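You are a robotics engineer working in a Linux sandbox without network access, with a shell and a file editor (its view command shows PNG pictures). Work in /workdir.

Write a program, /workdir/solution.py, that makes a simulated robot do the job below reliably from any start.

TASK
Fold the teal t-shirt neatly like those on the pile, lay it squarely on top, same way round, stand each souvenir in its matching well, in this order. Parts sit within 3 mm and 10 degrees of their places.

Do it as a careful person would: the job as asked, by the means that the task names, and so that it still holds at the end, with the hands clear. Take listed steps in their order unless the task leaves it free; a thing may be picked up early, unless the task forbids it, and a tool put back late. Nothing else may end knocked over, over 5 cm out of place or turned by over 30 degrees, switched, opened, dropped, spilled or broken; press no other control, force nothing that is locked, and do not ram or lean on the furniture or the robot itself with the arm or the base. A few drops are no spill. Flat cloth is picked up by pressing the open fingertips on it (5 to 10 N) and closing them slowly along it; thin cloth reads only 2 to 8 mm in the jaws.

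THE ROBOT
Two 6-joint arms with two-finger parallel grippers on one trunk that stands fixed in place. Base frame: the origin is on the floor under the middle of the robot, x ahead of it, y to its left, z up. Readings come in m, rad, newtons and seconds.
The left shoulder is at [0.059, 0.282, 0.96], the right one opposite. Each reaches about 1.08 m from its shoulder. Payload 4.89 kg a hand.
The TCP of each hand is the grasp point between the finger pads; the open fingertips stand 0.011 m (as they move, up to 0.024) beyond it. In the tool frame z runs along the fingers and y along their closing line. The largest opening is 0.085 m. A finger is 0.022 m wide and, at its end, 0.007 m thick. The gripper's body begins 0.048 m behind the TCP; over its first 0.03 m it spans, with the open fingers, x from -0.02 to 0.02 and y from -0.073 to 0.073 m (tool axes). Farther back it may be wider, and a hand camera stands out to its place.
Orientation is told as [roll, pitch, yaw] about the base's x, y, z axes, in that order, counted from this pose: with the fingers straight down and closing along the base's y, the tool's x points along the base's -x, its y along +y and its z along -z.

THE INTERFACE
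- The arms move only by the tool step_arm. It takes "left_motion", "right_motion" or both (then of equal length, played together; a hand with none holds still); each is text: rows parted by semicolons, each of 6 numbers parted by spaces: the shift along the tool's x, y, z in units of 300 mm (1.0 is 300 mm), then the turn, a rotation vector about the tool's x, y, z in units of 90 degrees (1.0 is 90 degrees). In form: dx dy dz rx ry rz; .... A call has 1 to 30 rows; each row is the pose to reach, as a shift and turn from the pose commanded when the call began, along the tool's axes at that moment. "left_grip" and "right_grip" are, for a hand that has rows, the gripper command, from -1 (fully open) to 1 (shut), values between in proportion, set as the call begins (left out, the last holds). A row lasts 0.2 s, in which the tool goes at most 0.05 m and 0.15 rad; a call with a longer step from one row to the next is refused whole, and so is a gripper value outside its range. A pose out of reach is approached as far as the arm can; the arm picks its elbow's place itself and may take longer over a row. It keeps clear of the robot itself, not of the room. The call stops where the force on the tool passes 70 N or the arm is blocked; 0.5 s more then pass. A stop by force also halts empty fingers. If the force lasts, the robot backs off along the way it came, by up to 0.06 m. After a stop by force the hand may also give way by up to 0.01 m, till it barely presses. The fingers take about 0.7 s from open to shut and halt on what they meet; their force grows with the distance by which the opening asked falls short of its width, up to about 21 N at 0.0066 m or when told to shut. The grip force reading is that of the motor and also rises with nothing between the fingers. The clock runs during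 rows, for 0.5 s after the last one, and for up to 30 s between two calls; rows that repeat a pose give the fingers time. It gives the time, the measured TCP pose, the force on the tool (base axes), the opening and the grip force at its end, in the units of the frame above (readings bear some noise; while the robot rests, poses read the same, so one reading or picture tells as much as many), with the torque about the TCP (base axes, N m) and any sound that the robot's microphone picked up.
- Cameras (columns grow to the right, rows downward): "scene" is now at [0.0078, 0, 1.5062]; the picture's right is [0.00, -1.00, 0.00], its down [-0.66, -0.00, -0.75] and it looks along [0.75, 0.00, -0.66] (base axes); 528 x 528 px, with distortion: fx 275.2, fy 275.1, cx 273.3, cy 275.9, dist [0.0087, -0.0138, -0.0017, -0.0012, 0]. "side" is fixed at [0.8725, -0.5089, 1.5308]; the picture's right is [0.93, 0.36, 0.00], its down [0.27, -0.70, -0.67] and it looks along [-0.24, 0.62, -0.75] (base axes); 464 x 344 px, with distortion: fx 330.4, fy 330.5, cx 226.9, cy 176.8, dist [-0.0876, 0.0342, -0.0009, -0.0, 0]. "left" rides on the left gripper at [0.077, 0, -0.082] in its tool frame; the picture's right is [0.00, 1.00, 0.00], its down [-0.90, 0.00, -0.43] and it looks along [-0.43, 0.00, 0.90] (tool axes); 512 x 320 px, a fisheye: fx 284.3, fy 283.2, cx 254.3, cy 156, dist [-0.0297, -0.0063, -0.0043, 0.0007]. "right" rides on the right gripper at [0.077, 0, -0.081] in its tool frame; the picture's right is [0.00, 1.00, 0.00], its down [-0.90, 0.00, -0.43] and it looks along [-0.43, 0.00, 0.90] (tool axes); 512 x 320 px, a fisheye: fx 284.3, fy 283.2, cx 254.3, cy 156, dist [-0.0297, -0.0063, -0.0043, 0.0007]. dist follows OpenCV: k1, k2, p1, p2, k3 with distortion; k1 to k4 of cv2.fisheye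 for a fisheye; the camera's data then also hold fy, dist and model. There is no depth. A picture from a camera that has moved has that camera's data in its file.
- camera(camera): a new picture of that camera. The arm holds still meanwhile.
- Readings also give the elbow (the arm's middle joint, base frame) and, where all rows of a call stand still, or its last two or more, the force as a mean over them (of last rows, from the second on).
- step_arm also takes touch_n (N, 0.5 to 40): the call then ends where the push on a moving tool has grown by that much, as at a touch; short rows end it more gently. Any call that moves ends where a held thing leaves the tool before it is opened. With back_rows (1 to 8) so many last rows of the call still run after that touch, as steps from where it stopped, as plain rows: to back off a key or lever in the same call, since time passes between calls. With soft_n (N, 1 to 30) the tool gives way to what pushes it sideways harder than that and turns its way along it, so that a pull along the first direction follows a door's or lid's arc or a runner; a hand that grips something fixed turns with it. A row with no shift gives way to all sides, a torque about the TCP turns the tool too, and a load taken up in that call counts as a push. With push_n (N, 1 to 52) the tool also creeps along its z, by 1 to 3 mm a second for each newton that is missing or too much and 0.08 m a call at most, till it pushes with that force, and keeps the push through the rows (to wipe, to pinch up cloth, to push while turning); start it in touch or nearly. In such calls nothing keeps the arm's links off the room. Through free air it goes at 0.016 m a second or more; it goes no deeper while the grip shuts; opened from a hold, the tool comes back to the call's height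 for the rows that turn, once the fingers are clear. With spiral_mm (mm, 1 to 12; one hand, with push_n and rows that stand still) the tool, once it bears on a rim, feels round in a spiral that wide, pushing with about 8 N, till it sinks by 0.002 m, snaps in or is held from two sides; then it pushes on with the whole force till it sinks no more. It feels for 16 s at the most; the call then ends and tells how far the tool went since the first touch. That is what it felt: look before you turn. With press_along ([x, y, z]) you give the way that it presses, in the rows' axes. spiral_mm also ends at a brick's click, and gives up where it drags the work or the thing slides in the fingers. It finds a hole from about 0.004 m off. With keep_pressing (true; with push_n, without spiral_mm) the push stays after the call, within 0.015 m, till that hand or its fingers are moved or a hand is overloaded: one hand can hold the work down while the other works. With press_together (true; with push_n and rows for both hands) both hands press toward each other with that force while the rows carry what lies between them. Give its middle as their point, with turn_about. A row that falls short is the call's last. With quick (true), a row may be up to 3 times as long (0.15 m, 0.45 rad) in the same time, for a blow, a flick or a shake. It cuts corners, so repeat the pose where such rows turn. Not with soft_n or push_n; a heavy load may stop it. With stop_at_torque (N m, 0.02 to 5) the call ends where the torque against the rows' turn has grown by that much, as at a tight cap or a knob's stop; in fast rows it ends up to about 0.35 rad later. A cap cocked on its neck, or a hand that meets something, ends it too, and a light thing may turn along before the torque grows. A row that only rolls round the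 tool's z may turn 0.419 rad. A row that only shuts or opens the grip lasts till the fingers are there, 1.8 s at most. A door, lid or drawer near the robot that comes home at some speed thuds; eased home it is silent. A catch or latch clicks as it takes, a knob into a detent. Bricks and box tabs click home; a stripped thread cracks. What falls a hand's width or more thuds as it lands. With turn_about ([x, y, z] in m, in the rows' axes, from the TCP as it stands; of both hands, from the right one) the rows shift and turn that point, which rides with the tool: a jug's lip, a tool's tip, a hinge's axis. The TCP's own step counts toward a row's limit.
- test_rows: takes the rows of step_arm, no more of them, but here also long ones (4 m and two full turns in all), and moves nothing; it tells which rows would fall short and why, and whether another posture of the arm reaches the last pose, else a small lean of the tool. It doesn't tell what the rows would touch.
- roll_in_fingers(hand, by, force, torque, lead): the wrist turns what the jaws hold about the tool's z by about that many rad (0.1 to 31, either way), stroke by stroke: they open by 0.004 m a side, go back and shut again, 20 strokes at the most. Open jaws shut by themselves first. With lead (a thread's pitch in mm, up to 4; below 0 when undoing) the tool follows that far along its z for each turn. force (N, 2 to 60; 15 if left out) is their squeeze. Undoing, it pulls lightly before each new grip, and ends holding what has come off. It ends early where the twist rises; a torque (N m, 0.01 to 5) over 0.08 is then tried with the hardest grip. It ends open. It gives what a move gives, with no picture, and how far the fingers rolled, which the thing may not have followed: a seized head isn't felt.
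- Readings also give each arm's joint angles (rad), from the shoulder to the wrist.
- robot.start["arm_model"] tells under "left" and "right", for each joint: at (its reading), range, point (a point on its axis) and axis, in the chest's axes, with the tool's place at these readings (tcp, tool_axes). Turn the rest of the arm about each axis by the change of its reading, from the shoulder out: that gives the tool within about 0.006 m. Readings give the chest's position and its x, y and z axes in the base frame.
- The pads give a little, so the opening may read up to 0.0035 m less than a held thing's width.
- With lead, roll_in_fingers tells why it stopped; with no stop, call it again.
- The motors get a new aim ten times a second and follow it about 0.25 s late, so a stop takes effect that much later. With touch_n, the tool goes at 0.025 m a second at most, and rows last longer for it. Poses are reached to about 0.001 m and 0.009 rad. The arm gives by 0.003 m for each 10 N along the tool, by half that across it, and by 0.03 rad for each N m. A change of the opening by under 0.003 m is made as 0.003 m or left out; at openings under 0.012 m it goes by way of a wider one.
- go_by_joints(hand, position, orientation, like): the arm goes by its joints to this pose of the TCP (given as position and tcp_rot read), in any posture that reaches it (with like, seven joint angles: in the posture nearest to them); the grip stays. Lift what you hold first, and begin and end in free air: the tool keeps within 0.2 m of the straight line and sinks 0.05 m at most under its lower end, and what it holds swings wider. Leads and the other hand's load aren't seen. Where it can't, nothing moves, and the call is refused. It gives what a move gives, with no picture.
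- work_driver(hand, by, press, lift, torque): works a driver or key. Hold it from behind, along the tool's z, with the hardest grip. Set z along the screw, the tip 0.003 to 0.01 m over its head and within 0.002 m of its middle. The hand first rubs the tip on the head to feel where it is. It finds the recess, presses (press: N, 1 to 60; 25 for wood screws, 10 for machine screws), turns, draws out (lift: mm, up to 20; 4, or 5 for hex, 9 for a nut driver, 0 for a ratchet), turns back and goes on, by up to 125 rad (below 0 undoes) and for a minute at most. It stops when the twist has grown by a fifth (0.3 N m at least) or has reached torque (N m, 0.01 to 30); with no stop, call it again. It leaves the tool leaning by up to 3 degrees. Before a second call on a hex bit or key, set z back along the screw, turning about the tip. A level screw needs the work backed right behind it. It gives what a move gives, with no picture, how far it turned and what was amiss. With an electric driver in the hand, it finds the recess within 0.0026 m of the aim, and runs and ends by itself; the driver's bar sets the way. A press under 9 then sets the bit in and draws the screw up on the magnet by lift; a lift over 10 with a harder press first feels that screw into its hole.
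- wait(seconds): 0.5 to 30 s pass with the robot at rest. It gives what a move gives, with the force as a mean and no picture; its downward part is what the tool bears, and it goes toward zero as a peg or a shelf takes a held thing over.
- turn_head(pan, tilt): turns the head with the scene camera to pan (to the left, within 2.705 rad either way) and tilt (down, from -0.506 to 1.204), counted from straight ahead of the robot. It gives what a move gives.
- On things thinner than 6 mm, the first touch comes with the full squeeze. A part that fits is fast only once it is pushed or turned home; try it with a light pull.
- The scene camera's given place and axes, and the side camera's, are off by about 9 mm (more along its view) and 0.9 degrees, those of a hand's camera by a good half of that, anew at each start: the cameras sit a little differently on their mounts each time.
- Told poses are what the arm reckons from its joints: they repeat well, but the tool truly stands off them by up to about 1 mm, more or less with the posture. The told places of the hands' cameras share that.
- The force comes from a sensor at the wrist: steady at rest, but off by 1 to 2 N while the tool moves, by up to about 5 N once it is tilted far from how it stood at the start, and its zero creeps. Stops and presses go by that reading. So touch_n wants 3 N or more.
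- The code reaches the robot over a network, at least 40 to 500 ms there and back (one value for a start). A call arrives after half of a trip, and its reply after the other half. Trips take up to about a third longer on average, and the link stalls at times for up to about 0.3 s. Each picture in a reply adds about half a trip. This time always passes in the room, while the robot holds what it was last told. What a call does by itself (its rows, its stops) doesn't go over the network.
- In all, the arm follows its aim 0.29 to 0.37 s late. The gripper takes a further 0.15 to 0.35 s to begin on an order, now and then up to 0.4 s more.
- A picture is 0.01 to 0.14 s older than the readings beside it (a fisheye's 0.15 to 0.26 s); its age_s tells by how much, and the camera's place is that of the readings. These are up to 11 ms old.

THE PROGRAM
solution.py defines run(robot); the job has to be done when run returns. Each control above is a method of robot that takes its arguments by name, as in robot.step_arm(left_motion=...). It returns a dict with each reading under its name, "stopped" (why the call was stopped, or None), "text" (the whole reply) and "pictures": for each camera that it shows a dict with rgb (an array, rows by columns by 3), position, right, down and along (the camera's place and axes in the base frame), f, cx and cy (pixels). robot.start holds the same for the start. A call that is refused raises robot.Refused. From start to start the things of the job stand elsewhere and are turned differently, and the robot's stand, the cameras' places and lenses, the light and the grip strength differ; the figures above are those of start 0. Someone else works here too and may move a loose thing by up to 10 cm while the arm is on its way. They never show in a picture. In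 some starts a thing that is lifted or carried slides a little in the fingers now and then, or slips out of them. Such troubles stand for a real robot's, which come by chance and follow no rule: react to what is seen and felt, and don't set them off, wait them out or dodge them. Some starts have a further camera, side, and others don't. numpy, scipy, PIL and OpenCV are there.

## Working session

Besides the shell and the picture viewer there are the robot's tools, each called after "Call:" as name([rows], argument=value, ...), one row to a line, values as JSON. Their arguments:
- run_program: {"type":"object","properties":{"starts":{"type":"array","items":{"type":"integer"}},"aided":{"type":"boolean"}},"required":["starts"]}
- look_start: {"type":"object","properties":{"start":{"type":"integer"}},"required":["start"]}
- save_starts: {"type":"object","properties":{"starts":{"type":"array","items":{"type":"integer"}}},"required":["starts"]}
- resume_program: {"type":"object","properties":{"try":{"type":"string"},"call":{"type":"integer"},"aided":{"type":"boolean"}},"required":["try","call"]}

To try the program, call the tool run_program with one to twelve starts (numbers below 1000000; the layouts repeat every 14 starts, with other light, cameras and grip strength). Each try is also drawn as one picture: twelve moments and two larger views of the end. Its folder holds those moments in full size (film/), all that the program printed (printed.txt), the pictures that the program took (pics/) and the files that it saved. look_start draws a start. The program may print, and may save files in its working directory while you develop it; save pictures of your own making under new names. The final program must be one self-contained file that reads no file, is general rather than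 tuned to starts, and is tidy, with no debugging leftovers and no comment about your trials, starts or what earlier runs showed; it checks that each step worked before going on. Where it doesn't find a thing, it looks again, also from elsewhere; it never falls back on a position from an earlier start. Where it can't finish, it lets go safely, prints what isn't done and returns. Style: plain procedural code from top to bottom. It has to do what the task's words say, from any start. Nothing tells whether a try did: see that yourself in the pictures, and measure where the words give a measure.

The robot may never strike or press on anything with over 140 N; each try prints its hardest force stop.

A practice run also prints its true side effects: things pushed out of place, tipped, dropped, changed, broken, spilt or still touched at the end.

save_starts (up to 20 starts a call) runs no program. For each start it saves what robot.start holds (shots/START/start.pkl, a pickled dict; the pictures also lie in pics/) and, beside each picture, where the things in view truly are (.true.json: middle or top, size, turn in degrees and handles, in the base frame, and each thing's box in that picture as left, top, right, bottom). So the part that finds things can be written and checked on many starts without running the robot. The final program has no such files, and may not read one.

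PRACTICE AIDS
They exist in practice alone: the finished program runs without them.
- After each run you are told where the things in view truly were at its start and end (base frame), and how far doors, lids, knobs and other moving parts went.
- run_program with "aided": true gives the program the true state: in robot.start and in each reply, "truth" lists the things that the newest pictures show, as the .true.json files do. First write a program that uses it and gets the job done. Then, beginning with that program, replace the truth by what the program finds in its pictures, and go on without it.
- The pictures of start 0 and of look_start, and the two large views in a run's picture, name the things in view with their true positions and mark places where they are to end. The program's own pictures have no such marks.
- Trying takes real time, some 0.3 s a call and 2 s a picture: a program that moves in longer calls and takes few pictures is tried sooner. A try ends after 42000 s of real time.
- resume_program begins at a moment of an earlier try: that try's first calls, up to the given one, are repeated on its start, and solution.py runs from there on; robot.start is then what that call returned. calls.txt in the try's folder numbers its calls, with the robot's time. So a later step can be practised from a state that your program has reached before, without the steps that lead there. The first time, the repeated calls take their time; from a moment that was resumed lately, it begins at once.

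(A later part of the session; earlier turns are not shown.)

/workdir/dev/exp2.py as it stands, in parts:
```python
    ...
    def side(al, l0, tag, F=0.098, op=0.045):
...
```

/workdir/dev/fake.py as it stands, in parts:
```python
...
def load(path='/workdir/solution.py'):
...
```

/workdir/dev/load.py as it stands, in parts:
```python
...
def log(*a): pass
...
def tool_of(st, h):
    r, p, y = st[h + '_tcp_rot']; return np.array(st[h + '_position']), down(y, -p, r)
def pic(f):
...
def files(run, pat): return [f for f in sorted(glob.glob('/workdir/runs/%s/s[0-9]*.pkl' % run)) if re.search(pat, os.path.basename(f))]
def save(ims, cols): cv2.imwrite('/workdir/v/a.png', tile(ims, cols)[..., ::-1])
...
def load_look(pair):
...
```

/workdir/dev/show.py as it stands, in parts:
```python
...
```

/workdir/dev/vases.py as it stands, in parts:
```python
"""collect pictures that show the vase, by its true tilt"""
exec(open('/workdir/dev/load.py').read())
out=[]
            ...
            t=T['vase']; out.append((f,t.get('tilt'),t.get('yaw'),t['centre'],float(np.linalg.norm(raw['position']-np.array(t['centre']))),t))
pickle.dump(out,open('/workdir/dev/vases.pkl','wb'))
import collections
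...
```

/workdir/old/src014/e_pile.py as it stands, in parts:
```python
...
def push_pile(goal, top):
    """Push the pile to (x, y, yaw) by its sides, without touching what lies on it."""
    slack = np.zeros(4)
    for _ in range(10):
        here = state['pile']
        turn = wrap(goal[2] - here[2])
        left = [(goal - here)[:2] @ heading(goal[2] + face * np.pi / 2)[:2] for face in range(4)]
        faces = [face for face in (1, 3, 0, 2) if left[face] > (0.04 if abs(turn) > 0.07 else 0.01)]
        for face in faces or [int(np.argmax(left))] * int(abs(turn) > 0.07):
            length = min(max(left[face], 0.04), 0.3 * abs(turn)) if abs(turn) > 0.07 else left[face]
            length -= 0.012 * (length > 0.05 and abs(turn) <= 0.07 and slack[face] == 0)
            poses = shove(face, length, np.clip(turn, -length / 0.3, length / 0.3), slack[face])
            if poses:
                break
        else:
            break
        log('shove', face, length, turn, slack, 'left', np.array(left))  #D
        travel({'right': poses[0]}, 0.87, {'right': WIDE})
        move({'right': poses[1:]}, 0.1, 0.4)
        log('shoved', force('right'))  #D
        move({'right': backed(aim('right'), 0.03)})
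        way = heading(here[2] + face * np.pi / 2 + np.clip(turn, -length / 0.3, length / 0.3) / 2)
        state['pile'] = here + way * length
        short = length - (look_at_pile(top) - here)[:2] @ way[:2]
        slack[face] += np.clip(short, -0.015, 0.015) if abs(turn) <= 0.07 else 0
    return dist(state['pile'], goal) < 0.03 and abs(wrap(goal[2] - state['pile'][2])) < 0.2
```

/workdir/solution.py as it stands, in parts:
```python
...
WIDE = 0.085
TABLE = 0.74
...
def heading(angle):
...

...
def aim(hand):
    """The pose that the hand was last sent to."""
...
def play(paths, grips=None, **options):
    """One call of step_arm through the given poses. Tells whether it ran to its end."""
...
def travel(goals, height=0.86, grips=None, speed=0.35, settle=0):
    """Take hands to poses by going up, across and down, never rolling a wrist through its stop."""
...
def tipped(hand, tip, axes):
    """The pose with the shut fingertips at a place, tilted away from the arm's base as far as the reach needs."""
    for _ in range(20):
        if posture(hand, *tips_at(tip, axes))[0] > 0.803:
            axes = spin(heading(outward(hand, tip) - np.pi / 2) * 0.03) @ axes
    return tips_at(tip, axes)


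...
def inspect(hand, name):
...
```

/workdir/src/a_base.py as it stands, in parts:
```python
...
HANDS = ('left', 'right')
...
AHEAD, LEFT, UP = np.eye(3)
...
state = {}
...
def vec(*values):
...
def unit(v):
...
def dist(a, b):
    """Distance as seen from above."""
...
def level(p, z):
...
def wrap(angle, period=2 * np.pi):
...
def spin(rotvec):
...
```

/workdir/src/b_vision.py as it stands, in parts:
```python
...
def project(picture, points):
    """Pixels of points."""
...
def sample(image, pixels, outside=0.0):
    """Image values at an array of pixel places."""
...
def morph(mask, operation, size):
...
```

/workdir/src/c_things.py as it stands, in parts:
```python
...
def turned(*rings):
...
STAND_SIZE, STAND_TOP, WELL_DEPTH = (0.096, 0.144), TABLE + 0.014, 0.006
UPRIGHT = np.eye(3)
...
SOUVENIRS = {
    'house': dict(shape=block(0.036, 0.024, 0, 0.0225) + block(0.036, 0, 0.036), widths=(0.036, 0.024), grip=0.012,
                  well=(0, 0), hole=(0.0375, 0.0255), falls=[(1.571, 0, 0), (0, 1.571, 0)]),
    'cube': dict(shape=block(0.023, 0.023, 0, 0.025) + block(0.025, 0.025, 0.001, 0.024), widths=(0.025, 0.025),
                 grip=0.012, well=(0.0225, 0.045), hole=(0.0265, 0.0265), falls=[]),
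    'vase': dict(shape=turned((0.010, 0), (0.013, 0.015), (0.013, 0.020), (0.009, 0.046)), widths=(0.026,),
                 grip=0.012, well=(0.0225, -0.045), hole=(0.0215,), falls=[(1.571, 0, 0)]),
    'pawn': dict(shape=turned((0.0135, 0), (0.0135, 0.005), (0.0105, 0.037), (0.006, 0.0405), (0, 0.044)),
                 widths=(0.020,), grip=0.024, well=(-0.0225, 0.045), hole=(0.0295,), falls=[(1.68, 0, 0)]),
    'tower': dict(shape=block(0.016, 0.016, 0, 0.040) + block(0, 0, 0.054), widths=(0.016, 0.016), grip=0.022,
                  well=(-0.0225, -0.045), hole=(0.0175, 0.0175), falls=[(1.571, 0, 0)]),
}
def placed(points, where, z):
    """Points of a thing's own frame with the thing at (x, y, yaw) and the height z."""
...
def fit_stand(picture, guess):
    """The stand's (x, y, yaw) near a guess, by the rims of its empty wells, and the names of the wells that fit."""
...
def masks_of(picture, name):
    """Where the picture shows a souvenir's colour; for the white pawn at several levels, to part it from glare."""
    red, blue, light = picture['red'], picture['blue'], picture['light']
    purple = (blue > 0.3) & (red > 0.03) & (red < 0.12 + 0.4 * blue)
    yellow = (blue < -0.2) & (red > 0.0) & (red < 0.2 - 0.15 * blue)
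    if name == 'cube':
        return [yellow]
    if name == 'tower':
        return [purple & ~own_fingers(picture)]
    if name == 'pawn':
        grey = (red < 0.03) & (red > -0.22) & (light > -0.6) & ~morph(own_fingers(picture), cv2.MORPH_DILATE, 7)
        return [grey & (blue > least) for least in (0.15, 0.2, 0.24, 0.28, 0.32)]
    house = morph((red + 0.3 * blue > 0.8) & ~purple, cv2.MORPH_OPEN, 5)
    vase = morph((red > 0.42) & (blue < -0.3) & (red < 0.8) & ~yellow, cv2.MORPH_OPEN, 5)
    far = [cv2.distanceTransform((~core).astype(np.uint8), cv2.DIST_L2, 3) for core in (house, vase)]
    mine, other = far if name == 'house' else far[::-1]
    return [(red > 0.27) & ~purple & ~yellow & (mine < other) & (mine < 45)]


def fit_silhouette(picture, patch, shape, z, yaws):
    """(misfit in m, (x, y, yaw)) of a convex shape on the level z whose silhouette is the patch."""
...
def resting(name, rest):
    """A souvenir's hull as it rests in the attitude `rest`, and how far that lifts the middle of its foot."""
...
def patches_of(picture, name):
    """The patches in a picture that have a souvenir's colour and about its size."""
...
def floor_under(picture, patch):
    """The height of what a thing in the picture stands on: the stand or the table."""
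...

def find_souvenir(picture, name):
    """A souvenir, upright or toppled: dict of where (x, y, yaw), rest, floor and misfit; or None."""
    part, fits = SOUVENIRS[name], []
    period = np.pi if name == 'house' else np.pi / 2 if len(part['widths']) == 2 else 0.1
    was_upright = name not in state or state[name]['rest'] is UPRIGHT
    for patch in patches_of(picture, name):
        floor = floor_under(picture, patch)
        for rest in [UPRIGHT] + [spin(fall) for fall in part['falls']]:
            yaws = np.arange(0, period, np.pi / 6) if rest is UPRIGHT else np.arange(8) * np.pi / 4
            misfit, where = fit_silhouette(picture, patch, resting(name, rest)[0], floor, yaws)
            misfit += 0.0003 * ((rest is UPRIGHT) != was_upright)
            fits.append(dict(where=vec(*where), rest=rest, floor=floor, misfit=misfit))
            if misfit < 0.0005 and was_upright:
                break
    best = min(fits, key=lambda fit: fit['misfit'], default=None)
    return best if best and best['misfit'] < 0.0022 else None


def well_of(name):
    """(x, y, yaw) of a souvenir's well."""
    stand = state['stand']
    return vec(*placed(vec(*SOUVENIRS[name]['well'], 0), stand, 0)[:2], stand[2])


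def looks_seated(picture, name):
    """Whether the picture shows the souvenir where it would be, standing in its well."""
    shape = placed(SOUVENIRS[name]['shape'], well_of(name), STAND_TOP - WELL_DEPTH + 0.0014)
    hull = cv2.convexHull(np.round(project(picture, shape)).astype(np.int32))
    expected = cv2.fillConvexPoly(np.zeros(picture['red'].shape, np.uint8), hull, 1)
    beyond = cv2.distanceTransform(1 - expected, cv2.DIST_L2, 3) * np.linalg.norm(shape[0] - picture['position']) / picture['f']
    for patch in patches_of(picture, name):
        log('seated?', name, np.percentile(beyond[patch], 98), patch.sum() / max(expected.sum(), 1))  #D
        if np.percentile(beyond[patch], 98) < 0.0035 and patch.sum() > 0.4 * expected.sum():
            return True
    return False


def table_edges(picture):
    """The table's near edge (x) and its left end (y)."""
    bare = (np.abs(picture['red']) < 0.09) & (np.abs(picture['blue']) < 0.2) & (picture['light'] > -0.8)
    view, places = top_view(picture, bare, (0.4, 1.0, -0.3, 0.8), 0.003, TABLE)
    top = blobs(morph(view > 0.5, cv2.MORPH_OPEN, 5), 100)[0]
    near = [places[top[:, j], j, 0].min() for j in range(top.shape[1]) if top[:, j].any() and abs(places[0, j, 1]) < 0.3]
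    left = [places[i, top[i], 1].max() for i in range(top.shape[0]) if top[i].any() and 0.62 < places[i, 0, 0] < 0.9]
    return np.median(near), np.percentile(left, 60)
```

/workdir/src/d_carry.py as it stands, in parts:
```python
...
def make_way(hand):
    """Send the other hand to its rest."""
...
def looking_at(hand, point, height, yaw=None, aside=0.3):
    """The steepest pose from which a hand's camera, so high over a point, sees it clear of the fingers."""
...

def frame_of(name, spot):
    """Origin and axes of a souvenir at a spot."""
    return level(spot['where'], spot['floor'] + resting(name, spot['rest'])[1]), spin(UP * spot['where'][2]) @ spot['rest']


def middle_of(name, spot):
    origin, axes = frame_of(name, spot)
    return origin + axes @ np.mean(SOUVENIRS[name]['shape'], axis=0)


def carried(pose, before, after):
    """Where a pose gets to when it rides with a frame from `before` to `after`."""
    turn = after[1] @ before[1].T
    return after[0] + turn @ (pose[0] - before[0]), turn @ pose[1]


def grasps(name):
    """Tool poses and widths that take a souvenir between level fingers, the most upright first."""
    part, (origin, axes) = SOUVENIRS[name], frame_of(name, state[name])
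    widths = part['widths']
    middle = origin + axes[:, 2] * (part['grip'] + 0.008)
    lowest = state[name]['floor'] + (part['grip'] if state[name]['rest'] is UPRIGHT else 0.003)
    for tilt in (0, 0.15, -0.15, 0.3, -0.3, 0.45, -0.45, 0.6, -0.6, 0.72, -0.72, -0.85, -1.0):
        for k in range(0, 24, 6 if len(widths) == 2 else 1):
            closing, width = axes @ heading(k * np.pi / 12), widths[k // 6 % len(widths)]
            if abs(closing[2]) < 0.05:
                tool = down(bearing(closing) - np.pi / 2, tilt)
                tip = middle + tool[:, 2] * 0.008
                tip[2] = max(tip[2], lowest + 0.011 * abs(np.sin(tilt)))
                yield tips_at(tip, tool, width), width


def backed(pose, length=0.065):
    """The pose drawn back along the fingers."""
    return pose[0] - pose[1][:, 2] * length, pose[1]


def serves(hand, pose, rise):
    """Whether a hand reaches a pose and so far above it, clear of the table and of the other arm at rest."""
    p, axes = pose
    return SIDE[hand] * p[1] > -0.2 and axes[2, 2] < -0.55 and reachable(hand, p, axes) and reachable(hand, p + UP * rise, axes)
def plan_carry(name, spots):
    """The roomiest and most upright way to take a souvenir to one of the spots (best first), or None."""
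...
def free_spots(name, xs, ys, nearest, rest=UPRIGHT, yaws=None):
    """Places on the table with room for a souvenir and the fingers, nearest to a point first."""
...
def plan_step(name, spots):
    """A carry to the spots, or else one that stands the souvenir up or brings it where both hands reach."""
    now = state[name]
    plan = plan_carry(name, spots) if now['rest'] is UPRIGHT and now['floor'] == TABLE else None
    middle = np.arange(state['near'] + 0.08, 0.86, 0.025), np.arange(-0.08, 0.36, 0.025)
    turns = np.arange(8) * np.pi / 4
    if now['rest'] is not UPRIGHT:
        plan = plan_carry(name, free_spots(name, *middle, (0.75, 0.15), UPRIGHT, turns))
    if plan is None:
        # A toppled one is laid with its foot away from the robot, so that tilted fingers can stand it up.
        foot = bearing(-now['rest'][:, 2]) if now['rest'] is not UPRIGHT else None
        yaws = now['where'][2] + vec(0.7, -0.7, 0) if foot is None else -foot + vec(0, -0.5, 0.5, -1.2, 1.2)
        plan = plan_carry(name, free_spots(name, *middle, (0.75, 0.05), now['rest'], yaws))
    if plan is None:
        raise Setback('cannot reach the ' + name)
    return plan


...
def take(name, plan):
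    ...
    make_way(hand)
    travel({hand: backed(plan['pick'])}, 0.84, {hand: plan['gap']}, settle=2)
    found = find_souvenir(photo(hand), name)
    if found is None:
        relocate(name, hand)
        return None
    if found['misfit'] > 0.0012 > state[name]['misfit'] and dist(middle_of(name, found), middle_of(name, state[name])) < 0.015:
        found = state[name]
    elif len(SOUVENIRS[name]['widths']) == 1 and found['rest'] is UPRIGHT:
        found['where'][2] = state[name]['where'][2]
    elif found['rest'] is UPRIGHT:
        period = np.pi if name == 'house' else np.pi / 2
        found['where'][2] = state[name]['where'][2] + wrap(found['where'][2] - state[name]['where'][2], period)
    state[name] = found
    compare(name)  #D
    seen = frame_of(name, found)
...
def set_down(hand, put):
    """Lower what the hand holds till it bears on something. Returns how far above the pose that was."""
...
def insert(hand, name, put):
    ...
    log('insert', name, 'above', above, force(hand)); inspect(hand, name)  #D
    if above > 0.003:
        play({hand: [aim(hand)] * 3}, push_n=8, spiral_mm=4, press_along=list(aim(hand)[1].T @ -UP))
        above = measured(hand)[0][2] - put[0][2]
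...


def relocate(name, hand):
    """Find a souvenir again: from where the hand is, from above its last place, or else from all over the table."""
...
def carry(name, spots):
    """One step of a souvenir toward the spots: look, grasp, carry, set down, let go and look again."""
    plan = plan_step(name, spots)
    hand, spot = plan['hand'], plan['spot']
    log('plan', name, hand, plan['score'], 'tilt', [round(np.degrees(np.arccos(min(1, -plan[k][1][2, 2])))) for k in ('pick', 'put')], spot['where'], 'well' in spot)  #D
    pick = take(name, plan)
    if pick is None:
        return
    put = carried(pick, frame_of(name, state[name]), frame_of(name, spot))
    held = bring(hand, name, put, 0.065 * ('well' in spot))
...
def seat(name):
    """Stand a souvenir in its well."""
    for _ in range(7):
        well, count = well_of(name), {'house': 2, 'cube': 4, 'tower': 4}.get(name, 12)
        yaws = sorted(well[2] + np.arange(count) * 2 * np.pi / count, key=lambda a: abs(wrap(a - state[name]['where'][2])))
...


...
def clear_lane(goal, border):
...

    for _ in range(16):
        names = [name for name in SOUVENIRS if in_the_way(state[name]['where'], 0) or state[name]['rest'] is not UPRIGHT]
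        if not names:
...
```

View /workdir/v/a.png

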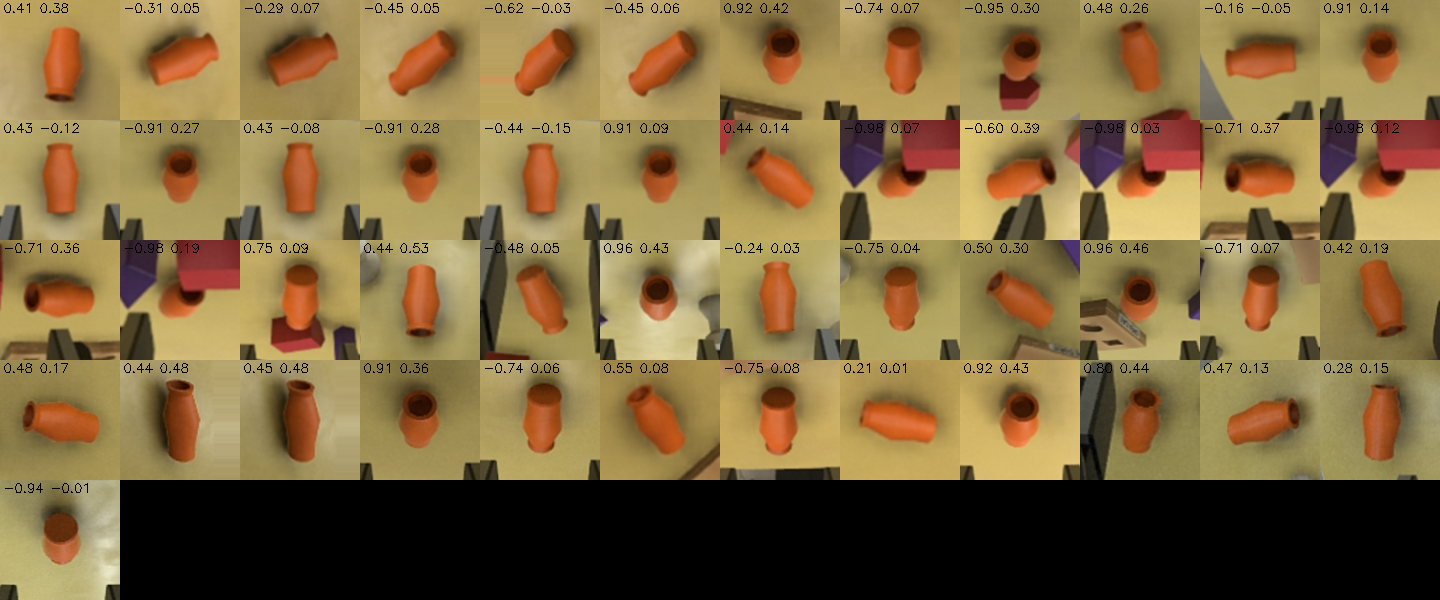

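```bash
cd /workdir && cat > /tmp/w.py <<'EOF'
exec(open('/workdir/dev/load.py').read())
out=pickle.load(open('/workdir/dev/vases.pkl','rb'))
SOUVENIRS['vase']['shape']=turned((0.0097,0),(0.013,0.024),(0.0092,0.046))
SOUVENIRS['vase']['falls']=[(1.41,0,0),(1.745,0,0)]
def hollow(picture, patch):
    orange = (picture['rgb'][..., 0] * 1.0 - picture['rgb'][..., 1]) * morph(binary_fill_holes(patch), cv2.MORPH_DILATE, 3)
    return max((binary_fill_holes(orange > level) & (orange < 0.8 * level)).sum() for level in np.linspace(0.3, 0.9, 9) * orange.max()) / patch.sum()
import random; random.seed(1)
U=[o for o in out if o[1]==0 and o[4]<0.42]; random.shuffle(U)
for name,L in (('up',U[:500]),('inv',[o for o in out if o[1]>170 and o[4]<0.42]),('lie',[o for o in out if 70<o[1]<110 and o[4]<0.42])):
  R=[];ims=[]
  for o in L:
    p=load_look([o[0]])[0]; state['stand']=vec(*p['T']['stand']['centre'][:2],np.radians(p['T']['stand']['yaw'])) if 'stand' in p['T'] else vec(0,0,0)
    if o[3][2]>0.768: continue
    s=find_souvenir(p,'vase')
    if not s or dist(middle_of('vase',s),o[3])>0.01: continue
    origin, axes = frame_of('vase', s); f = axes[:, 2] @ unit(p['position'] - origin - axes[:,2]*0.023)
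    a=hollow(p,next(patches_of(p,'vase'))); R.append((f,a,s['misfit']*1000,o[4],s['rest'] is UPRIGHT))
    u,v=project(p,np.array(o[3])); h=int(0.04*p['f']/o[4]); im=cv2.resize(cv2.getRectSubPix(p['rgb'],(2*h,2*h),(float(u),float(v))),(120,120),interpolation=cv2.INTER_CUBIC)
    cv2.putText(im,'%.2f %.3f'%(f,R[-1][1]),(3,12),0,0.42,(0,0,0),1); ims.append(im)
  R=np.array(R); print(name,len(R),'misfit',np.percentile(R[:,2],(10,50,90)),'upright',R[:,4].mean(),'hollow',np.percentile(R[np.abs(R[:,0])>0.55,1],(0,2,10,50,90,98,100)))
  if name=='lie': save(ims,12)
  if name=='up': print(R[np.argsort(R[:,1])[:25]])
EOF
time python3 /tmp/w.py
```

```text
up 145 misfit [0.2489 0.3219 0.7545] upright 0.9862068965517241 hollow [0.     0.     0.     0.009  0.1127 0.1726 0.279 ]
[[0.7762 0.     0.2502 0.2081 1.    ]
 [0.9018 0.     0.4147 0.3483 1.    ]
 [0.7246 0.     0.8995 0.2039 1.    ]
 [0.6586 0.     0.3496 0.2594 1.    ]
 [0.492  0.     0.4307 0.303  1.    ]
 [0.7679 0.     0.254  0.4096 1.    ]
 [0.7181 0.     0.7811 0.2241 1.    ]
 [0.7801 0.     1.0145 0.2171 1.    ]
 [0.5486 0.     0.452  0.3006 1.    ]
 [0.7695 0.     0.3902 0.4103 1.    ]
 [0.6864 0.     0.2989 0.2421 1.    ]
 [0.8325 0.     0.3017 0.3724 1.    ]
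 [0.8058 0.     0.4054 0.3985 1.    ]
 [0.8936 0.     0.4401 0.3517 1.    ]
 [0.7469 0.     0.1874 0.2003 1.    ]
 [0.4801 0.     1.0031 0.352  1.    ]
 [0.8372 0.     0.3085 0.3785 1.    ]
 [0.3613 0.     0.5618 0.4175 1.    ]
 [0.8336 0.     0.4068 0.3789 1.    ]
 [0.8927 0.     0.3752 0.3523 1.    ]
 [0.8861 0.     0.647  0.3504 1.    ]
 [0.9406 0.     0.4819 0.3353 1.    ]
 [0.463  0.     0.461  0.3625 1.    ]
 [0.6233 0.     0.76   0.2453 1.    ]
 [0.7835 0.     0.2902 0.4003 1.    ]]
inv 17 misfit [0.4168 0.5065 0.535 ] upright 1.0 hollow [0. 0. 0. 0. 0. 0. 0.]
lie 51 misfit [0.5719 0.6643 1.456 ] upright 0.0 hollow [0.     0.     0.     0.     0.1708 0.2239 0.2267]
real	0m14.793s
user	0m14.338s
sys	0m0.870s
```

View /workdir/v/a.png

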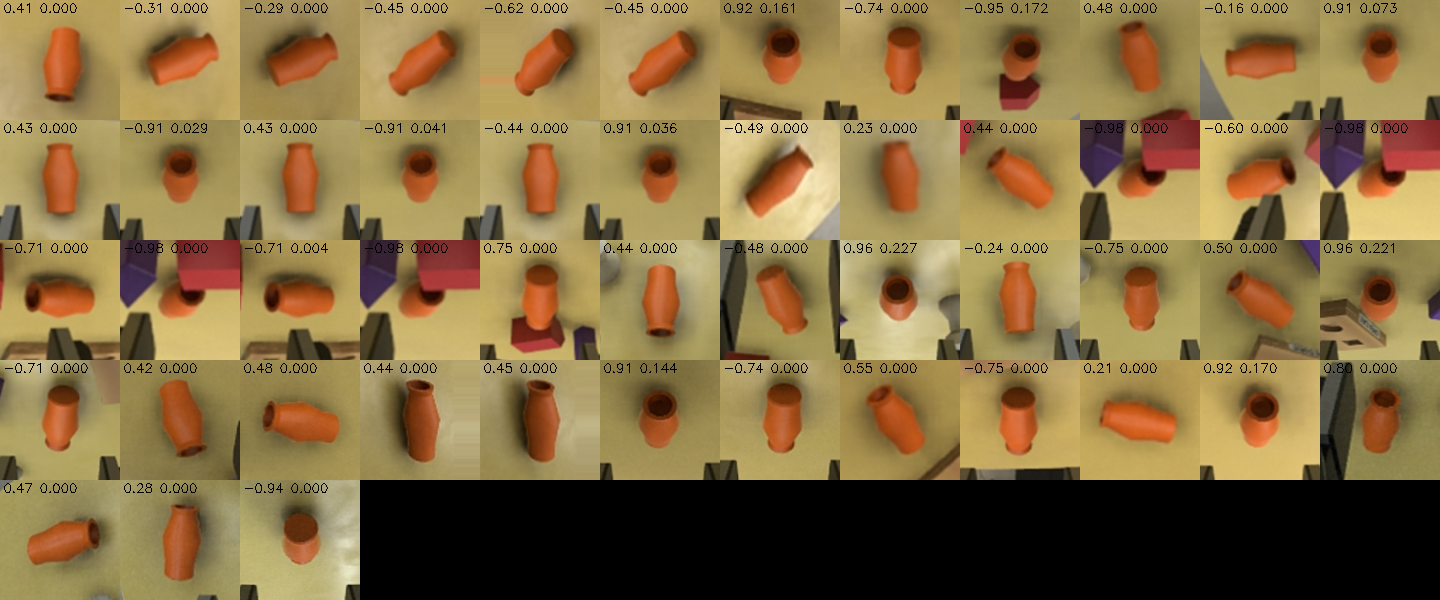

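```bash
cd /workdir && python3 - <<'EOF'
import re
p='src/c_things.py'; s=open(p).read()
s=s.replace("""                  well=(0, 0), hole=(0.0375, 0.0255)""","""                  well=(0, 0), hole=(0.0372, 0.0255)""")
s=s.replace("well=(0.0225, 0.045)","well=(0.0237, 0.0446)").replace("well=(0.0225, -0.045)","well=(0.0237, -0.0446)").replace("well=(-0.0225, 0.045)","well=(-0.0217, 0.0446)").replace("well=(-0.0225, -0.045)","well=(-0.0217, -0.0446)")
s=s.replace("""turned((0.010, 0), (0.013, 0.015), (0.013, 0.020), (0.009, 0.046)), widths=(0.026,),
                 grip=0.012, well=(0.0237, -0.0446), hole=(0.0215,), falls=[(1.571, 0, 0)]),""","""turned((0.0097, 0), (0.013, 0.024), (0.0092, 0.046)), widths=(0.026,), grip=0.012,
                 well=(0.0237, -0.0446), hole=(0.0213,), falls=[(1.571, 0, 0), (3.1416, 0, 0)]),""")
old=s[s.index("def find_souvenir(picture, name):"):s.index("def well_of(name):")]
new='''def frame_of(name, spot):
    """Origin and axes of a souvenir at a spot."""
    return level(spot['where'], spot['floor'] + resting(name, spot['rest'])[1]), spin(UP * spot['where'][2]) @ spot['rest']


def vase_doubt(picture, patch, spot):
    """How much speaks against the vase being this way round: its mouth is hollow and its neck slimmer than its foot."""
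    origin, axes = frame_of('vase', spot)
    axis, view = axes[:, 2], unit(picture['position'] - origin - axes[:, 2] * 0.023)
    if abs(axis[2]) > 0.9:
        rings = origin + np.array(turned(*[(r, 0.046 * (axis[2] > 0)) for r in (0.003, 0.007, 0.008)])) @ axes.T
        middle, *lip = sample(np.log(picture['rgb'][..., 0] + 6.0), project(picture, rings)).reshape(3, -1).mean(axis=1)
        return 0.0007 * ((max(lip) - middle > 0.1) != (axis[2] > 0))
    across = np.linspace(-0.014, 0.014, 57)[:, None] * unit(np.cross(view, axis))
    foot, neck = (sample(patch, project(picture, origin + axis * z + across)).sum() * 0.0005 for z in (0.006, 0.04))
    log('ends', foot, neck, axis @ view)  #D
    if abs(axis @ view) < 0.45 and abs(neck - foot) > 0.001:
        return 0.0007 * (neck > foot)
    return 0.0007 * ('vase' in state and axis @ frame_of('vase', state['vase'])[1][:, 2] < -0.3)


def find_souvenir(picture, name):
    """A souvenir, upright or toppled: dict of where (x, y, yaw), rest, floor and misfit; or None."""
    part, fits = SOUVENIRS[name], []
    period = np.pi if name == 'house' else np.pi / 2 if len(part['widths']) == 2 else 0.1
    was_upright = name not in state or state[name]['rest'] is UPRIGHT
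    for patch in patches_of(picture, name):
        floor = floor_under(picture, patch)
        for rest in [UPRIGHT] + [spin(fall) for fall in part['falls']]:
            for yaw in np.arange(0, period, np.pi / 6) if abs(rest[2, 2]) > 0.9 else np.arange(8) * np.pi / 4:
                misfit, where = fit_silhouette(picture, patch, resting(name, rest)[0], floor, [yaw])
                fit = dict(where=vec(*where), rest=rest, floor=floor, misfit=misfit + 0.0003 * ((rest is UPRIGHT) != was_upright))
                fit['misfit'] += vase_doubt(picture, patch, fit) if name == 'vase' else 0
                fits.append(fit)
            if was_upright and min(fit['misfit'] for fit in fits) < 0.0005:
                break
    best = min(fits, key=lambda fit: fit['misfit'], default=None)
    return best if best and best['misfit'] < 0.0022 else None


'''
s=s.replace(old,new); open(p,'w').write(s)
p='src/d_carry.py'; s=open(p).read()
old=s[s.index("def frame_of(name, spot):"):s.index("def middle_of(name, spot):")]
s=s.replace(old,''); open(p,'w').write(s)
EOF
cat > /tmp/w.py <<'EOF'
exec(open('/workdir/dev/load.py').read())
out=pickle.load(open('/workdir/dev/vases.pkl','rb'))
import random; random.seed(1)
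U=[o for o in out if o[1]==0 and o[4]<0.42]; random.shuffle(U)
for name,L in (('up',U[:500]),('inv',[o for o in out if o[1]>170 and o[4]<0.42]),('lie',[o for o in out if 70<o[1]<110 and o[4]<0.42])):
  R=[];ims=[]
  for o in L:
    p=load_look([o[0]])[0]; state['stand']=vec(*p['T']['stand']['centre'][:2],np.radians(p['T']['stand']['yaw'])) if 'stand' in p['T'] else vec(0,0,0)
    if o[3][2]>0.768: continue
    s=find_souvenir(p,'vase')
    if not s or dist(middle_of('vase',s),o[3])>0.01: continue
    org, ax = frame_of('vase', s); f = ax[:, 2] @ unit(p['position'] - org - ax[:,2]*0.023)
    R.append((f,ax[2,2],s['misfit']*1000,o[4]))
    if name=='lie':
        if abs(f)>0.5: continue
        got=[]; log=lambda *a: got.append(a); vase_doubt(p,next(patches_of(p,'vase')),s); log=lambda *a: None
        u,v=project(p,np.array(o[3])); h=int(0.04*p['f']/o[4]); im=cv2.resize(cv2.getRectSubPix(p['rgb'],(2*h,2*h),(float(u),float(v))),(160,160),interpolation=cv2.INTER_CUBIC)
        q=(project(p,org+ax[:,2]*0.046)-(u,v))*80/h+80; cv2.circle(im,tuple(int(x) for x in q),3,(0,255,0),-1)
        cv2.putText(im,'%.2f %.1f %.1f m%.2f'%(f,got[0][1]*1000,got[0][2]*1000,s['misfit']*1000),(3,12),0,0.42,(0,0,0),1); ims.append(im)
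  R=np.array(R); print(name,len(R),'misfit',np.percentile(R[:,2],(10,50,90)),'up',(R[:,1]>0.9).sum(),'inv',(R[:,1]<-0.9).sum())
  if name=='lie': save(ims,8)
  if name=='up': print(R[R[:,1]<0.9])
  if name=='inv': print(R[R[:,1]>-0.9])
EOF
time python3 /tmp/w.py
```

```text
up 145 misfit [0.2489 0.3219 0.7545] up 141 inv 0
[[ 0.6369 -0.0002  1.058   0.2184]
 [ 0.6196 -0.0002  1.3079  0.2197]
 [ 0.7849 -0.0002  1.5548  0.2547]
 [ 0.7016 -0.0002  1.6944  0.2431]]
inv 17 misfit [0.6609 0.7576 0.8263] up 0 inv 17
[]
lie 41 misfit [0.5886 0.8855 1.9246] up 0 inv 0
real	0m7.428s
user	0m7.680s
sys	0m0.192s
```

View /workdir/v/a.png

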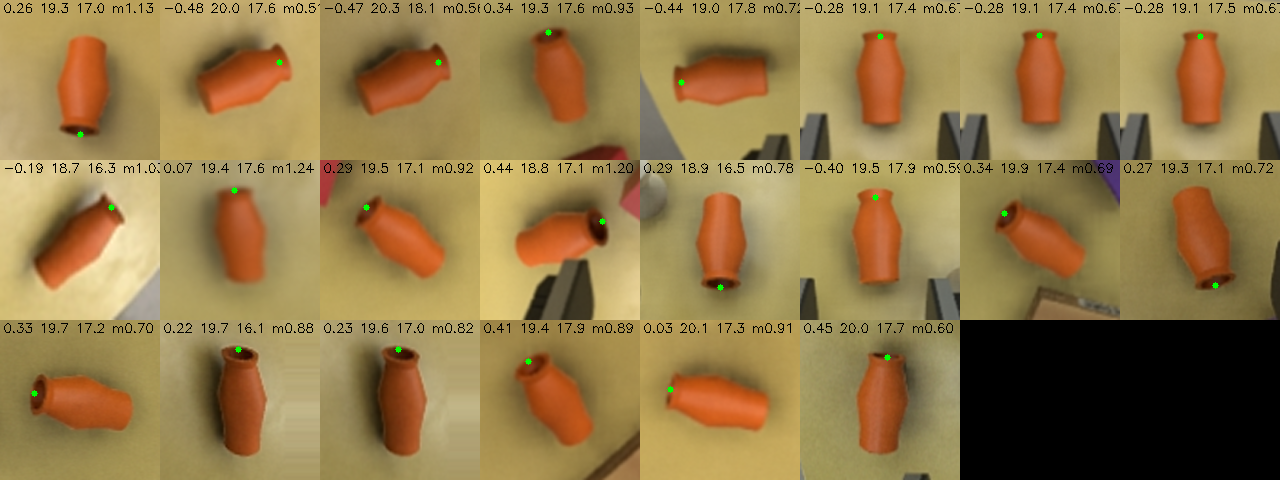

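```bash
cd /workdir && python3 - <<'EOF'
p='src/c_things.py'; s=open(p).read()
s=s.replace("return 0.0007 * ((max(lip) - middle > 0.1) != (axis[2] > 0))","return 0.0007 * (spot['misfit'] < 0.001 and (max(lip) - middle > 0.1) != (axis[2] > 0))")
open(p,'w').write(s)
EOF
cat > dev/touch.py <<'EOF'
"""touch.py RUNS: true offset of the part from its well at first touch, and of the measured well, in the tool frame"""
exec(open('/workdir/dev/load.py').read())
import collections
O=collections.defaultdict(list)
for r in sys.argv[1].split(','):
 for d in sorted(glob.glob('/workdir/runs/'+r)):
  run=os.path.basename(d)
  for k,n in enumerate(SOUVENIRS):
    fs=files(run,'seat-'+n); raws=[pickle.load(open(f,'rb')) for f in fs]
    for i,raw in enumerate(raws):
        T={t['name'].split()[-1]:t for t in raw.get('truth') or []}; h=fs[i][:-4].split('_')[-1]
        if i<2 or n not in T or 'stand' not in T: continue
        s=T['stand']; sw=vec(*s['centre'][:2],np.radians(s['yaw'])); w=placed(vec(*SOUVENIRS[n]['well'],0)+[0.0003,0,0],sw,0)
        P,A=tool_of(raw['state'],h)
        if dist(w,T[n]['centre'])<0.006 and T[n]['centre'][2]<0.785 and raw['state'][h+'_grip_width']<SOUVENIRS[n]['widths'][0]+0.003:
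            X=unit(level(A[:,0],0)); Y=unit(level(A[:,1],0)); e=np.array(T[n]['centre'])-w
            p=load_look([fs[i-1]])[0]; state['seated']=list(SOUVENIRS)[:k]
            m,names=fit_stand(p,sw); mw=placed(vec(*SOUVENIRS[n]['well'],0),m,0)-w
            q=np.array(T[n]['centre'])-P
            O[n].append(np.r_[e@X,e@Y,mw@X,mw@Y]*1000); 
            if n in sys.argv[2:]: print(run,O[n][-1].round(1),names,'tilt',round(np.degrees(np.arccos(-A[2,2]))),'z',T[n]['centre'][2],os.path.basename(fs[i-1]))
            break
for n in O: print(n,len(O[n]),'mean',np.mean(O[n],0).round(2),'sd',np.std(O[n],0).round(2))
EOF
python3 dev/touch.py '018_*,019_*' pawn
```

```text
018_start0 [-1.7  0.  -1.4 -0.3] ['pawn'] tilt 9 z 0.77 s067_seat-pawn_left.pkl
018_start1 [ 1.7  0.3 -0.3 -0.5] ['pawn', 'tower'] tilt 0 z 0.77 s073_seat-pawn_left.pkl
018_start10 [-1.  -1.   1.4  0.2] ['pawn', 'tower'] tilt 0 z 0.77 s066_seat-pawn_left.pkl
018_start11 [0.1 0.4 0.4 0.9] ['pawn', 'tower'] tilt 9 z 0.77 s067_seat-pawn_left.pkl
018_start2 [-1.2 -0.1 -2.4 -0.2] ['pawn'] tilt 17 z 0.77 s067_seat-pawn_left.pkl
018_start3 [-1.   0.1 -0.1  0.3] ['pawn'] tilt 17 z 0.77 s064_seat-pawn_left.pkl
018_start4 [ 0.8 -2.4 -1.  -2.1] ['pawn'] tilt 0 z 0.776 s065_seat-pawn_left.pkl
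018_start5 [-1.1  0.3 -0.6  1. ] ['pawn'] tilt 17 z 0.77 s069_seat-pawn_left.pkl
018_start6 [ 0.7 -1.5 -1.2 -1.5] ['pawn', 'tower'] tilt 0 z 0.77 s075_seat-pawn_left.pkl
018_start7 [-0.1  0.3  0.6  0.9] ['tower'] tilt 0 z 0.77 s063_seat-pawn_left.pkl
018_start8 [ 0.3 -1.  -0.2 -0.6] ['pawn'] tilt 0 z 0.77 s063_seat-pawn_left.pkl
018_start9 [0.2 1.  1.  0.2] ['pawn', 'tower'] tilt 0 z 0.77 s061_seat-pawn_left.pkl
019_start16 [-0.4  0.5  0.6  0.4] ['pawn'] tilt 17 z 0.77 s062_seat-pawn_left.pkl
019_start17 [-1.   0.1  0.3  0.3] ['pawn'] tilt 17 z 0.77 s065_seat-pawn_left.pkl
019_start18 [ 0.4 -0.4  1.8 -0.1] ['pawn'] tilt 0 z 0.77 s063_seat-pawn_left.pkl
019_start19 [-2.5  0.5  1.1  0.6] ['pawn'] tilt 9 z 0.776 s066_seat-pawn_left.pkl
019_start20 [-0.3 -2.6  2.2 -1.8] ['pawn', 'tower'] tilt 0 z 0.77 s064_seat-pawn_left.pkl
019_start21 [-2.6 -0.2  0.3 -0.7] ['pawn', 'tower'] tilt 0 z 0.77 s063_seat-pawn_left.pkl
019_start22 [ 2.3 -1.1  2.4 -0.8] ['pawn'] tilt 0 z 0.776 s062_seat-pawn_left.pkl
019_start23 [ 0.6 -0.9  0.1 -0.8] ['pawn', 'tower'] tilt 0 z 0.776 s060_seat-pawn_left.pkl
019_start24 [ 0.8  0.3  0.3 -0.1] ['pawn', 'tower'] tilt 0 z 0.77 s064_seat-pawn_left.pkl
019_start25 [-1.5 -0.7  0.2 -0. ] ['pawn', 'tower'] tilt 9 z 0.77 s068_seat-pawn_left.pkl
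019_start26 [0.7 0.3 1.2 0.4] ['pawn'] tilt 0 z 0.77 s063_seat-pawn_left.pkl
019_start27 [ 0.1  0.6  0.2 -0.3] ['pawn', 'tower'] tilt 0 z 0.77 s062_seat-pawn_left.pkl
house 24 mean [-0.09  0.64  0.26 -0.05] sd [1.44 1.33 0.98 0.78]
cube 24 mean [-0.57 -0.02  0.04 -0.05] sd [0.87 0.71 1.28 0.54]
vase 24 mean [-0.05  0.    0.24 -0.24] sd [0.82 0.95 1.37 0.82]
pawn 24 mean [-0.25 -0.3   0.3  -0.2 ] sd [1.18 0.91 1.1  0.79]
tower 24 mean [-0.27 -0.21  0.21 -0.33] sd [1.01 0.76 1.13 0.84]
```

```bash
cd /workdir && cat > /tmp/w.py <<'EOF'
exec(open('/workdir/dev/load.py').read())
import collections
O=collections.defaultdict(list)
for d in sorted(glob.glob('/workdir/runs/01[1289]_*')):
  run=os.path.basename(d)
  for k,n in enumerate(SOUVENIRS):
    fs=files(run,'seat-'+n)
    for i,f in enumerate(fs):
        raw=pickle.load(open(f,'rb')); T={t['name'].split()[-1]:t for t in raw.get('truth') or []}; h=f[:-4].split('_')[-1]
        if n not in T or 'stand' not in T or h not in HANDS or 'mount' not in raw: continue
        s=T['stand']; sw=vec(*s['centre'][:2],np.radians(s['yaw'])); w=placed(vec(*SOUVENIRS[n]['well'],0),sw,0)
        if dist(w,T[n]['centre'])>0.01 or raw['state'][h+'_grip_width']<SOUVENIRS[n]['widths'][-1]+0.005 or T[n]['centre'][2]>0.785: continue
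        if n=='house' and abs(raw['state'][h+'_grip_width']-0.036)<0.001: continue
        p=load_look([f])[0]; state['stand']=sw
        shape=np.array(SOUVENIRS[n]['shape']); shape[:,2]=np.maximum(shape[:,2],WELL_DEPTH)
        F=[fit_silhouette(p,patch,shape,STAND_TOP-WELL_DEPTH,[sw[2]]) for patch in patches_of(p,n)]
        F=[x for x in F if dist(x[1],w)<0.015]
        m,wh=min(F) if F else (0.009,(0,0,0))
        O[n].append((m*1000,dist(wh,w)*1000,np.degrees(wrap(wh[2]-sw[2])),T[n]['tilt']))
        if m>0.0008 or T[n]['tilt']>2: print(f[14:],np.round(O[n][-1],2))
for n in O:
    A=np.array(O[n]); A=A[A[:,3]<3]; print(n,len(A),'misfit',np.percentile(A[:,0],(10,50,90,100)).round(2),'dist',np.percentile(A[:,1],(50,90,100)).round(1),'yaw',np.percentile(np.abs(A[:,2]),(50,90,100)).round(1))
EOF
python3 /tmp/w.py
```

```text
011_start10/s054_seat-vase_left.pkl [0.97 1.7  7.08 0.  ]
011_start11/s036_seat-vase_left.pkl [ 0.84  1.14 -9.59  0.  ]
011_start11/s040_seat-pawn_left.pkl [1.02 1.34 0.24 0.  ]
011_start11/s045_seat-tower_left.pkl [3.47 1.83 0.01 0.  ]
011_start11/s050_seat-tower_right.pkl [0.86 6.02 1.47 0.  ]
011_start11/s051_seat-tower_right.pkl [ 1.02  5.93 -1.85  0.  ]
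011_start11/s058_seat-tower_right.pkl [0.87 8.75 0.23 0.  ]
011_start11/s059_seat-tower_right.pkl [ 1.09  9.04 -2.08  0.  ]
011_start11/s062_seat-tower_right.pkl [0.88 9.67 0.97 0.  ]
011_start11/s063_seat-tower_right.pkl [ 1.1   9.71 -0.58  0.  ]
011_start6/s050_seat-pawn_left.pkl [ 1.07  2.48 -8.05  0.  ]
011_start7/s064_seat-vase_left.pkl [ 0.89  1.46 -1.05  0.  ]
012_start0/s036_seat-vase_left.pkl [  0.52   1.18   7.29 180.  ]
012_start12/s032_seat-vase_left.pkl [  0.4    2.1   -2.64 180.  ]
012_start3/s034_seat-vase_left.pkl [  0.63   1.16 -12.22 180.  ]
012_start6/s035_seat-pawn_left.pkl [1.17 2.52 2.71 0.  ]
012_start7/s030_seat-vase_left.pkl [  0.59   2.02  -8.94 180.  ]
012_start7/s031_seat-vase_left.pkl [  0.69   1.82   5.84 180.  ]
012_start7/s032_seat-vase_left.pkl [  0.71   1.91   5.92 180.  ]
012_start9/s030_seat-vase_left.pkl [0.97 2.13 7.09 0.  ]
018_start10/s068_seat-pawn_left.pkl [ 0.95  1.8  -1.19  0.  ]
018_start11/s065_seat-vase_left.pkl [  0.96   2.48 -10.65   0.  ]
018_start11/s073_seat-tower_left.pkl [2.87 2.83 0.33 0.  ]
018_start5/s067_seat-vase_left.pkl [  0.55   0.55   3.57 180.  ]
018_start7/s065_seat-pawn_left.pkl [1.85 1.05 2.99 0.  ]
019_start20/s066_seat-pawn_left.pkl [ 0.91  4.36 -1.53  0.  ]
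019_start21/s061_seat-vase_left.pkl [1.16 1.15 1.79 0.  ]
019_start21/s065_seat-pawn_left.pkl [ 0.95  2.17 15.87  0.  ]
019_start22/s065_seat-pawn_left.pkl [ 3.1   4.06  0.27 13.  ]
019_start24/s066_seat-pawn_left.pkl [ 1.28  0.71 -3.77  0.  ]
019_start25/s066_seat-vase_left.pkl [0.84 1.15 4.64 0.  ]
019_start25/s075_seat-tower_left.pkl [ 4.64  2.98 -0.41  0.  ]
019_start27/s064_seat-pawn_left.pkl [1.07 1.12 3.35 0.  ]
cube 44 misfit [0.32 0.38 0.46 0.52] dist [1.3 2.5 6.2] yaw [0.8 1.6 2.5]
vase 46 misfit [0.36 0.58 0.86 1.16] dist [1.7 2.5 4.1] yaw [ 4.7 10.5 12.7]
house 44 misfit [0.33 0.45 0.54 0.67] dist [1.4 2.1 3.2] yaw [0.9 1.7 2.6]
pawn 43 misfit [0.26 0.39 1.06 1.85] dist [1.8 3.1 4.4] yaw [ 2.3  8.6 15.9]
tower 54 misfit [0.32 0.41 0.97 4.64] dist [1.8 5.  9.7] yaw [1.9 3.1 4.1]
```

```bash
cd /workdir && python3 - <<'EOF'
p='src/c_things.py'; s=open(p).read()
old=s[s.index("def looks_seated(picture, name):"):s.index("def table_edges(picture):")]
new='''def looks_seated(picture, name):
    """Whether the picture shows the souvenir standing upright in its well."""
    well, shape = well_of(name), np.maximum(SOUVENIRS[name]['shape'], (-1, -1, WELL_DEPTH))
    fits = [fit_silhouette(picture, patch, shape, STAND_TOP - WELL_DEPTH, [well[2]]) for patch in patches_of(picture, name)]
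    log('seated?', name, [(round(1000 * m, 2), round(1000 * dist(w, well), 1)) for m, w in fits])  #D
    return any(misfit < 0.0015 and dist(where, well) < 0.005 for misfit, where in fits)


'''
s=s.replace(old,new)
s=s.replace("""    best = min(fits, key=lambda fit: fit['misfit'], default=None)
    return best if best and best['misfit'] < 0.0022 else None
""","""    best, may_lean = min(fits, key=lambda fit: fit['misfit'], default=None), name in state and state[name]['floor'] > TABLE
    return best if best and best['misfit'] < (0.004 if may_lean else 0.0022) else None
""")
open(p,'w').write(s)
p='src/d_carry.py'; s=open(p).read()
s=s.replace("""    if now['rest'] is not UPRIGHT:
        plan = plan_carry(name, free_spots(name, *middle, (0.75, 0.15), UPRIGHT, turns))
""","""    if now['rest'] is not UPRIGHT:
        # One that stands on its head is turned over in two steps, by way of its side.
        rest = UPRIGHT if now['rest'][2, 2] > -0.9 else spin(SOUVENIRS[name]['falls'][0])
        plan = plan_carry(name, free_spots(name, *middle, (0.75, 0.15), rest, turns))
""")
s=s.replace("""    elif len(SOUVENIRS[name]['widths']) == 1 and found['rest'] is UPRIGHT:""","""    elif len(SOUVENIRS[name]['widths']) == 1 and abs(found['rest'][2, 2]) > 0.9:""")
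s=s.replace("""    if above > 0.003:
        play({hand: [aim(hand)] * 3}, push_n=8""","""    if name == 'pawn':
        # Held by its head, it would swivel if it were dragged, so it is lifted for each try.
        for way in np.radians([0, 180, 60, 240, 120, 300]):
            if above > 0.003:
                above = set_down(hand, (put[0] + put[1] @ heading(way) * [0.002, 0.002, 0], put[1]))
                log('tap', way, above); inspect(hand, name)  #D
    elif above > 0.003:
        play({hand: [aim(hand)] * 3}, push_n=8""")
s=s.replace('''    """One step of a souvenir toward the spots: look, grasp, carry, set down, let go and look again."""
''','''    """One step of a souvenir toward the spots: look, grasp, carry, set down, let go and look again."""
    if state[name]['rest'] is not UPRIGHT:
        middle = middle_of(name, state[name])
        hand = 'left' if middle[1] > -0.1 else 'right'
        make_way(hand)
        travel({hand: looking_at(hand, middle, 0.18)}, 0.86, {hand: WIDE}, settle=2)
        relocate(name, hand)
''')
s=s.replace("""    for _ in range(7):
        well, count""","""    for _ in range(10):
        well, count""")
s=s.replace("for _ in range(16):\n        names = [name for name in SOUVENIRS if in_the_way","for _ in range(20):\n        names = [name for name in SOUVENIRS if in_the_way")
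open(p,'w').write(s)
EOF
ls dev; cat runs/012_start0/solution.py | tail -60
```

```text
build.sh
clear0.py
cloth0.py
drift.py
exp1.py
exp2.py
exp3.py
fake.py
fake2.py
first.py
fold0.py
lib.py
links.py
load.py
looks.py
main_air.py
main_cloth.py
main_full.py
main_pile.py
main_rigid.py
mk.sh
multi.py
neck.py
neck2.py
onpile.py
ready.py
seats.py
show.py
sideview.py
t1.py
t10.py
t11.py
t12.py
t13.py
t14.py
t15.py
t16.py
t17.py
t18.py
t19.py
t2.py
t20.py
t21.py
t22.py
t23.py
t24.py
t25.py
t26.py
t27.py
t28.py
t3.py
t4.py
t5.py
t6.py
t7.py
t8.py
t9.py
top.py
touch.py
vases.pkl
vases.py
zoom.py
    r = _call(control, **arguments)
    if control == 'camera':
        DEV['last'] = r.get('truth') or []
        DEV['truth'].update({(t['name'].split()[-1] if 'folded' not in t['name'] else 'pile'): t for t in DEV['last'][::-1]})
    return r
def keep(camera, picture):
    DEV['n'] += 1
    pickle.dump(dict(picture, truth=DEV['last'], mount=dict(state['mount']), state={k: v for k, v in state['reading'].items() if k not in ('pictures', 'truth', 'text', 'arm_model')}), open('s%03d_%s_%s.pkl' % (DEV['n'], DEV['tag'], camera), 'wb'))
def compare(name):
    t = DEV['truth'].get(name); w = state[name]['where'] if name in SOUVENIRS else state[name]
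    extra = ['misfit %.2f' % (state[name]['misfit'] * 1000), '' if state[name]['rest'] is UPRIGHT else 'LYING'] if name in SOUVENIRS else []
    if t and name == 'pile': t = max([x for x in DEV['last'] if 'folded' in x['name']] or [t], key=lambda x: x['centre'][2])
    if t: log('  see', name, w, 'err', np.round((w[:2] - t['centre'][:2]) * 1000, 1), round(float(np.degrees(wrap(w[2] - np.radians(t.get('yaw', 0)), np.pi / 2))), 1), 'tilt', t.get('tilt'), *extra)
    else: log('  see', name, w, *extra)
def inspect(hand, name):
    photo(hand); t, s = DEV['truth'].get(name), DEV['truth'].get('stand')
    if t and s:
        w = placed(vec(*SOUVENIRS[name]['well'], 0), vec(*s['centre'][:2], np.radians(s['yaw'])), 0)
        log('  true', name, np.array(t['centre']) - w, t.get('yaw'), s['yaw'], 'tilt', t.get('tilt'), 'in tool', measured(hand)[1].T @ (t['centre'] - measured(hand)[0]))

def run(robot):
    state.update(robot=robot, reading=robot.start, mount={}, table_colour={}, seated=[], heap=[])
    state['aim'] = {hand: measured(hand) for hand in HANDS}
    try: job()
    except Exception as e:
        log(traceback.format_exc()); print('FAILED', repr(e))
def job():
    tag('calib')
    move({h: (vec(0.66, 0.3 * SIDE[h], 1.08), down(0, 0.5)) for h in HANDS}, 0.35, 1.3, settle=2)
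    for h in HANDS:
        e, ok = mount_error(photo(h), opening(h)); state['mount'][h] = e; log(h, e, ok.mean())
    state['near'], state['left'] = table_edges(photo('scene')); log('edges scene', state['near'], state['left'])
    tag('pile')
    try:
        home = look_at_pile().copy()
        goal = vec(0.73, max(home[1] - 0.06, min(home[1], -0.66)), max(home[2], 0.0) if home[2] < 0.3 else 0.1); home[1] = max(home[1] - 0.22, -0.75)
        drag_pile(goal); look_at_pile(); log('drag error', state['pile'] - goal)
        tag('pileback'); log('back', push_pile(home, PILE_TOP), state['pile'] - home)
    except Exception as e: log('PILE FAILED', traceback.format_exc())
    tag('survey'); survey(list(SOUVENIRS) + ['stand'])
    rng = np.random.default_rng(int(state['stand'][0] * 1e5))
    for name in rng.choice(['tower', 'vase', 'pawn', 'house'], 2, replace=False):
        tag('topple-' + name)
        try:
            spots = free_spots(name, np.arange(state['near'] + 0.08, 0.85, 0.03), np.arange(0.0, 0.36, 0.03), (rng.uniform(0.65, 0.85), rng.uniform(0.1, 0.36)), UPRIGHT, [rng.uniform(-3, 3)])
            plan = plan_carry(name, spots); pick = plan and take(name, plan)
            if not pick: continue
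            put = carried(pick, frame_of(name, state[name]), frame_of(name, plan['spot'])); hand = plan['hand']
            bring(hand, name, put)
            for a in rng.permutation([0.85, -0.85]):
                P = (put[0] + UP * 0.012, put[1] @ spin(LEFT * a))
                if reachable(hand, *P): break
            move({hand: P}, 0.15); let_go(hand, 0.06); relocate(name, hand)
        except Setback as e: log('topple failed', e)
    for name in SOUVENIRS:
        tag('seat-' + name)
        try: seat(name)
        except Setback as e: print(e); log(e)
    travel({h: rest_pose(h) for h in HANDS}, 0.9)
    print('seated', state['seated'], state['reading']['t'])
```

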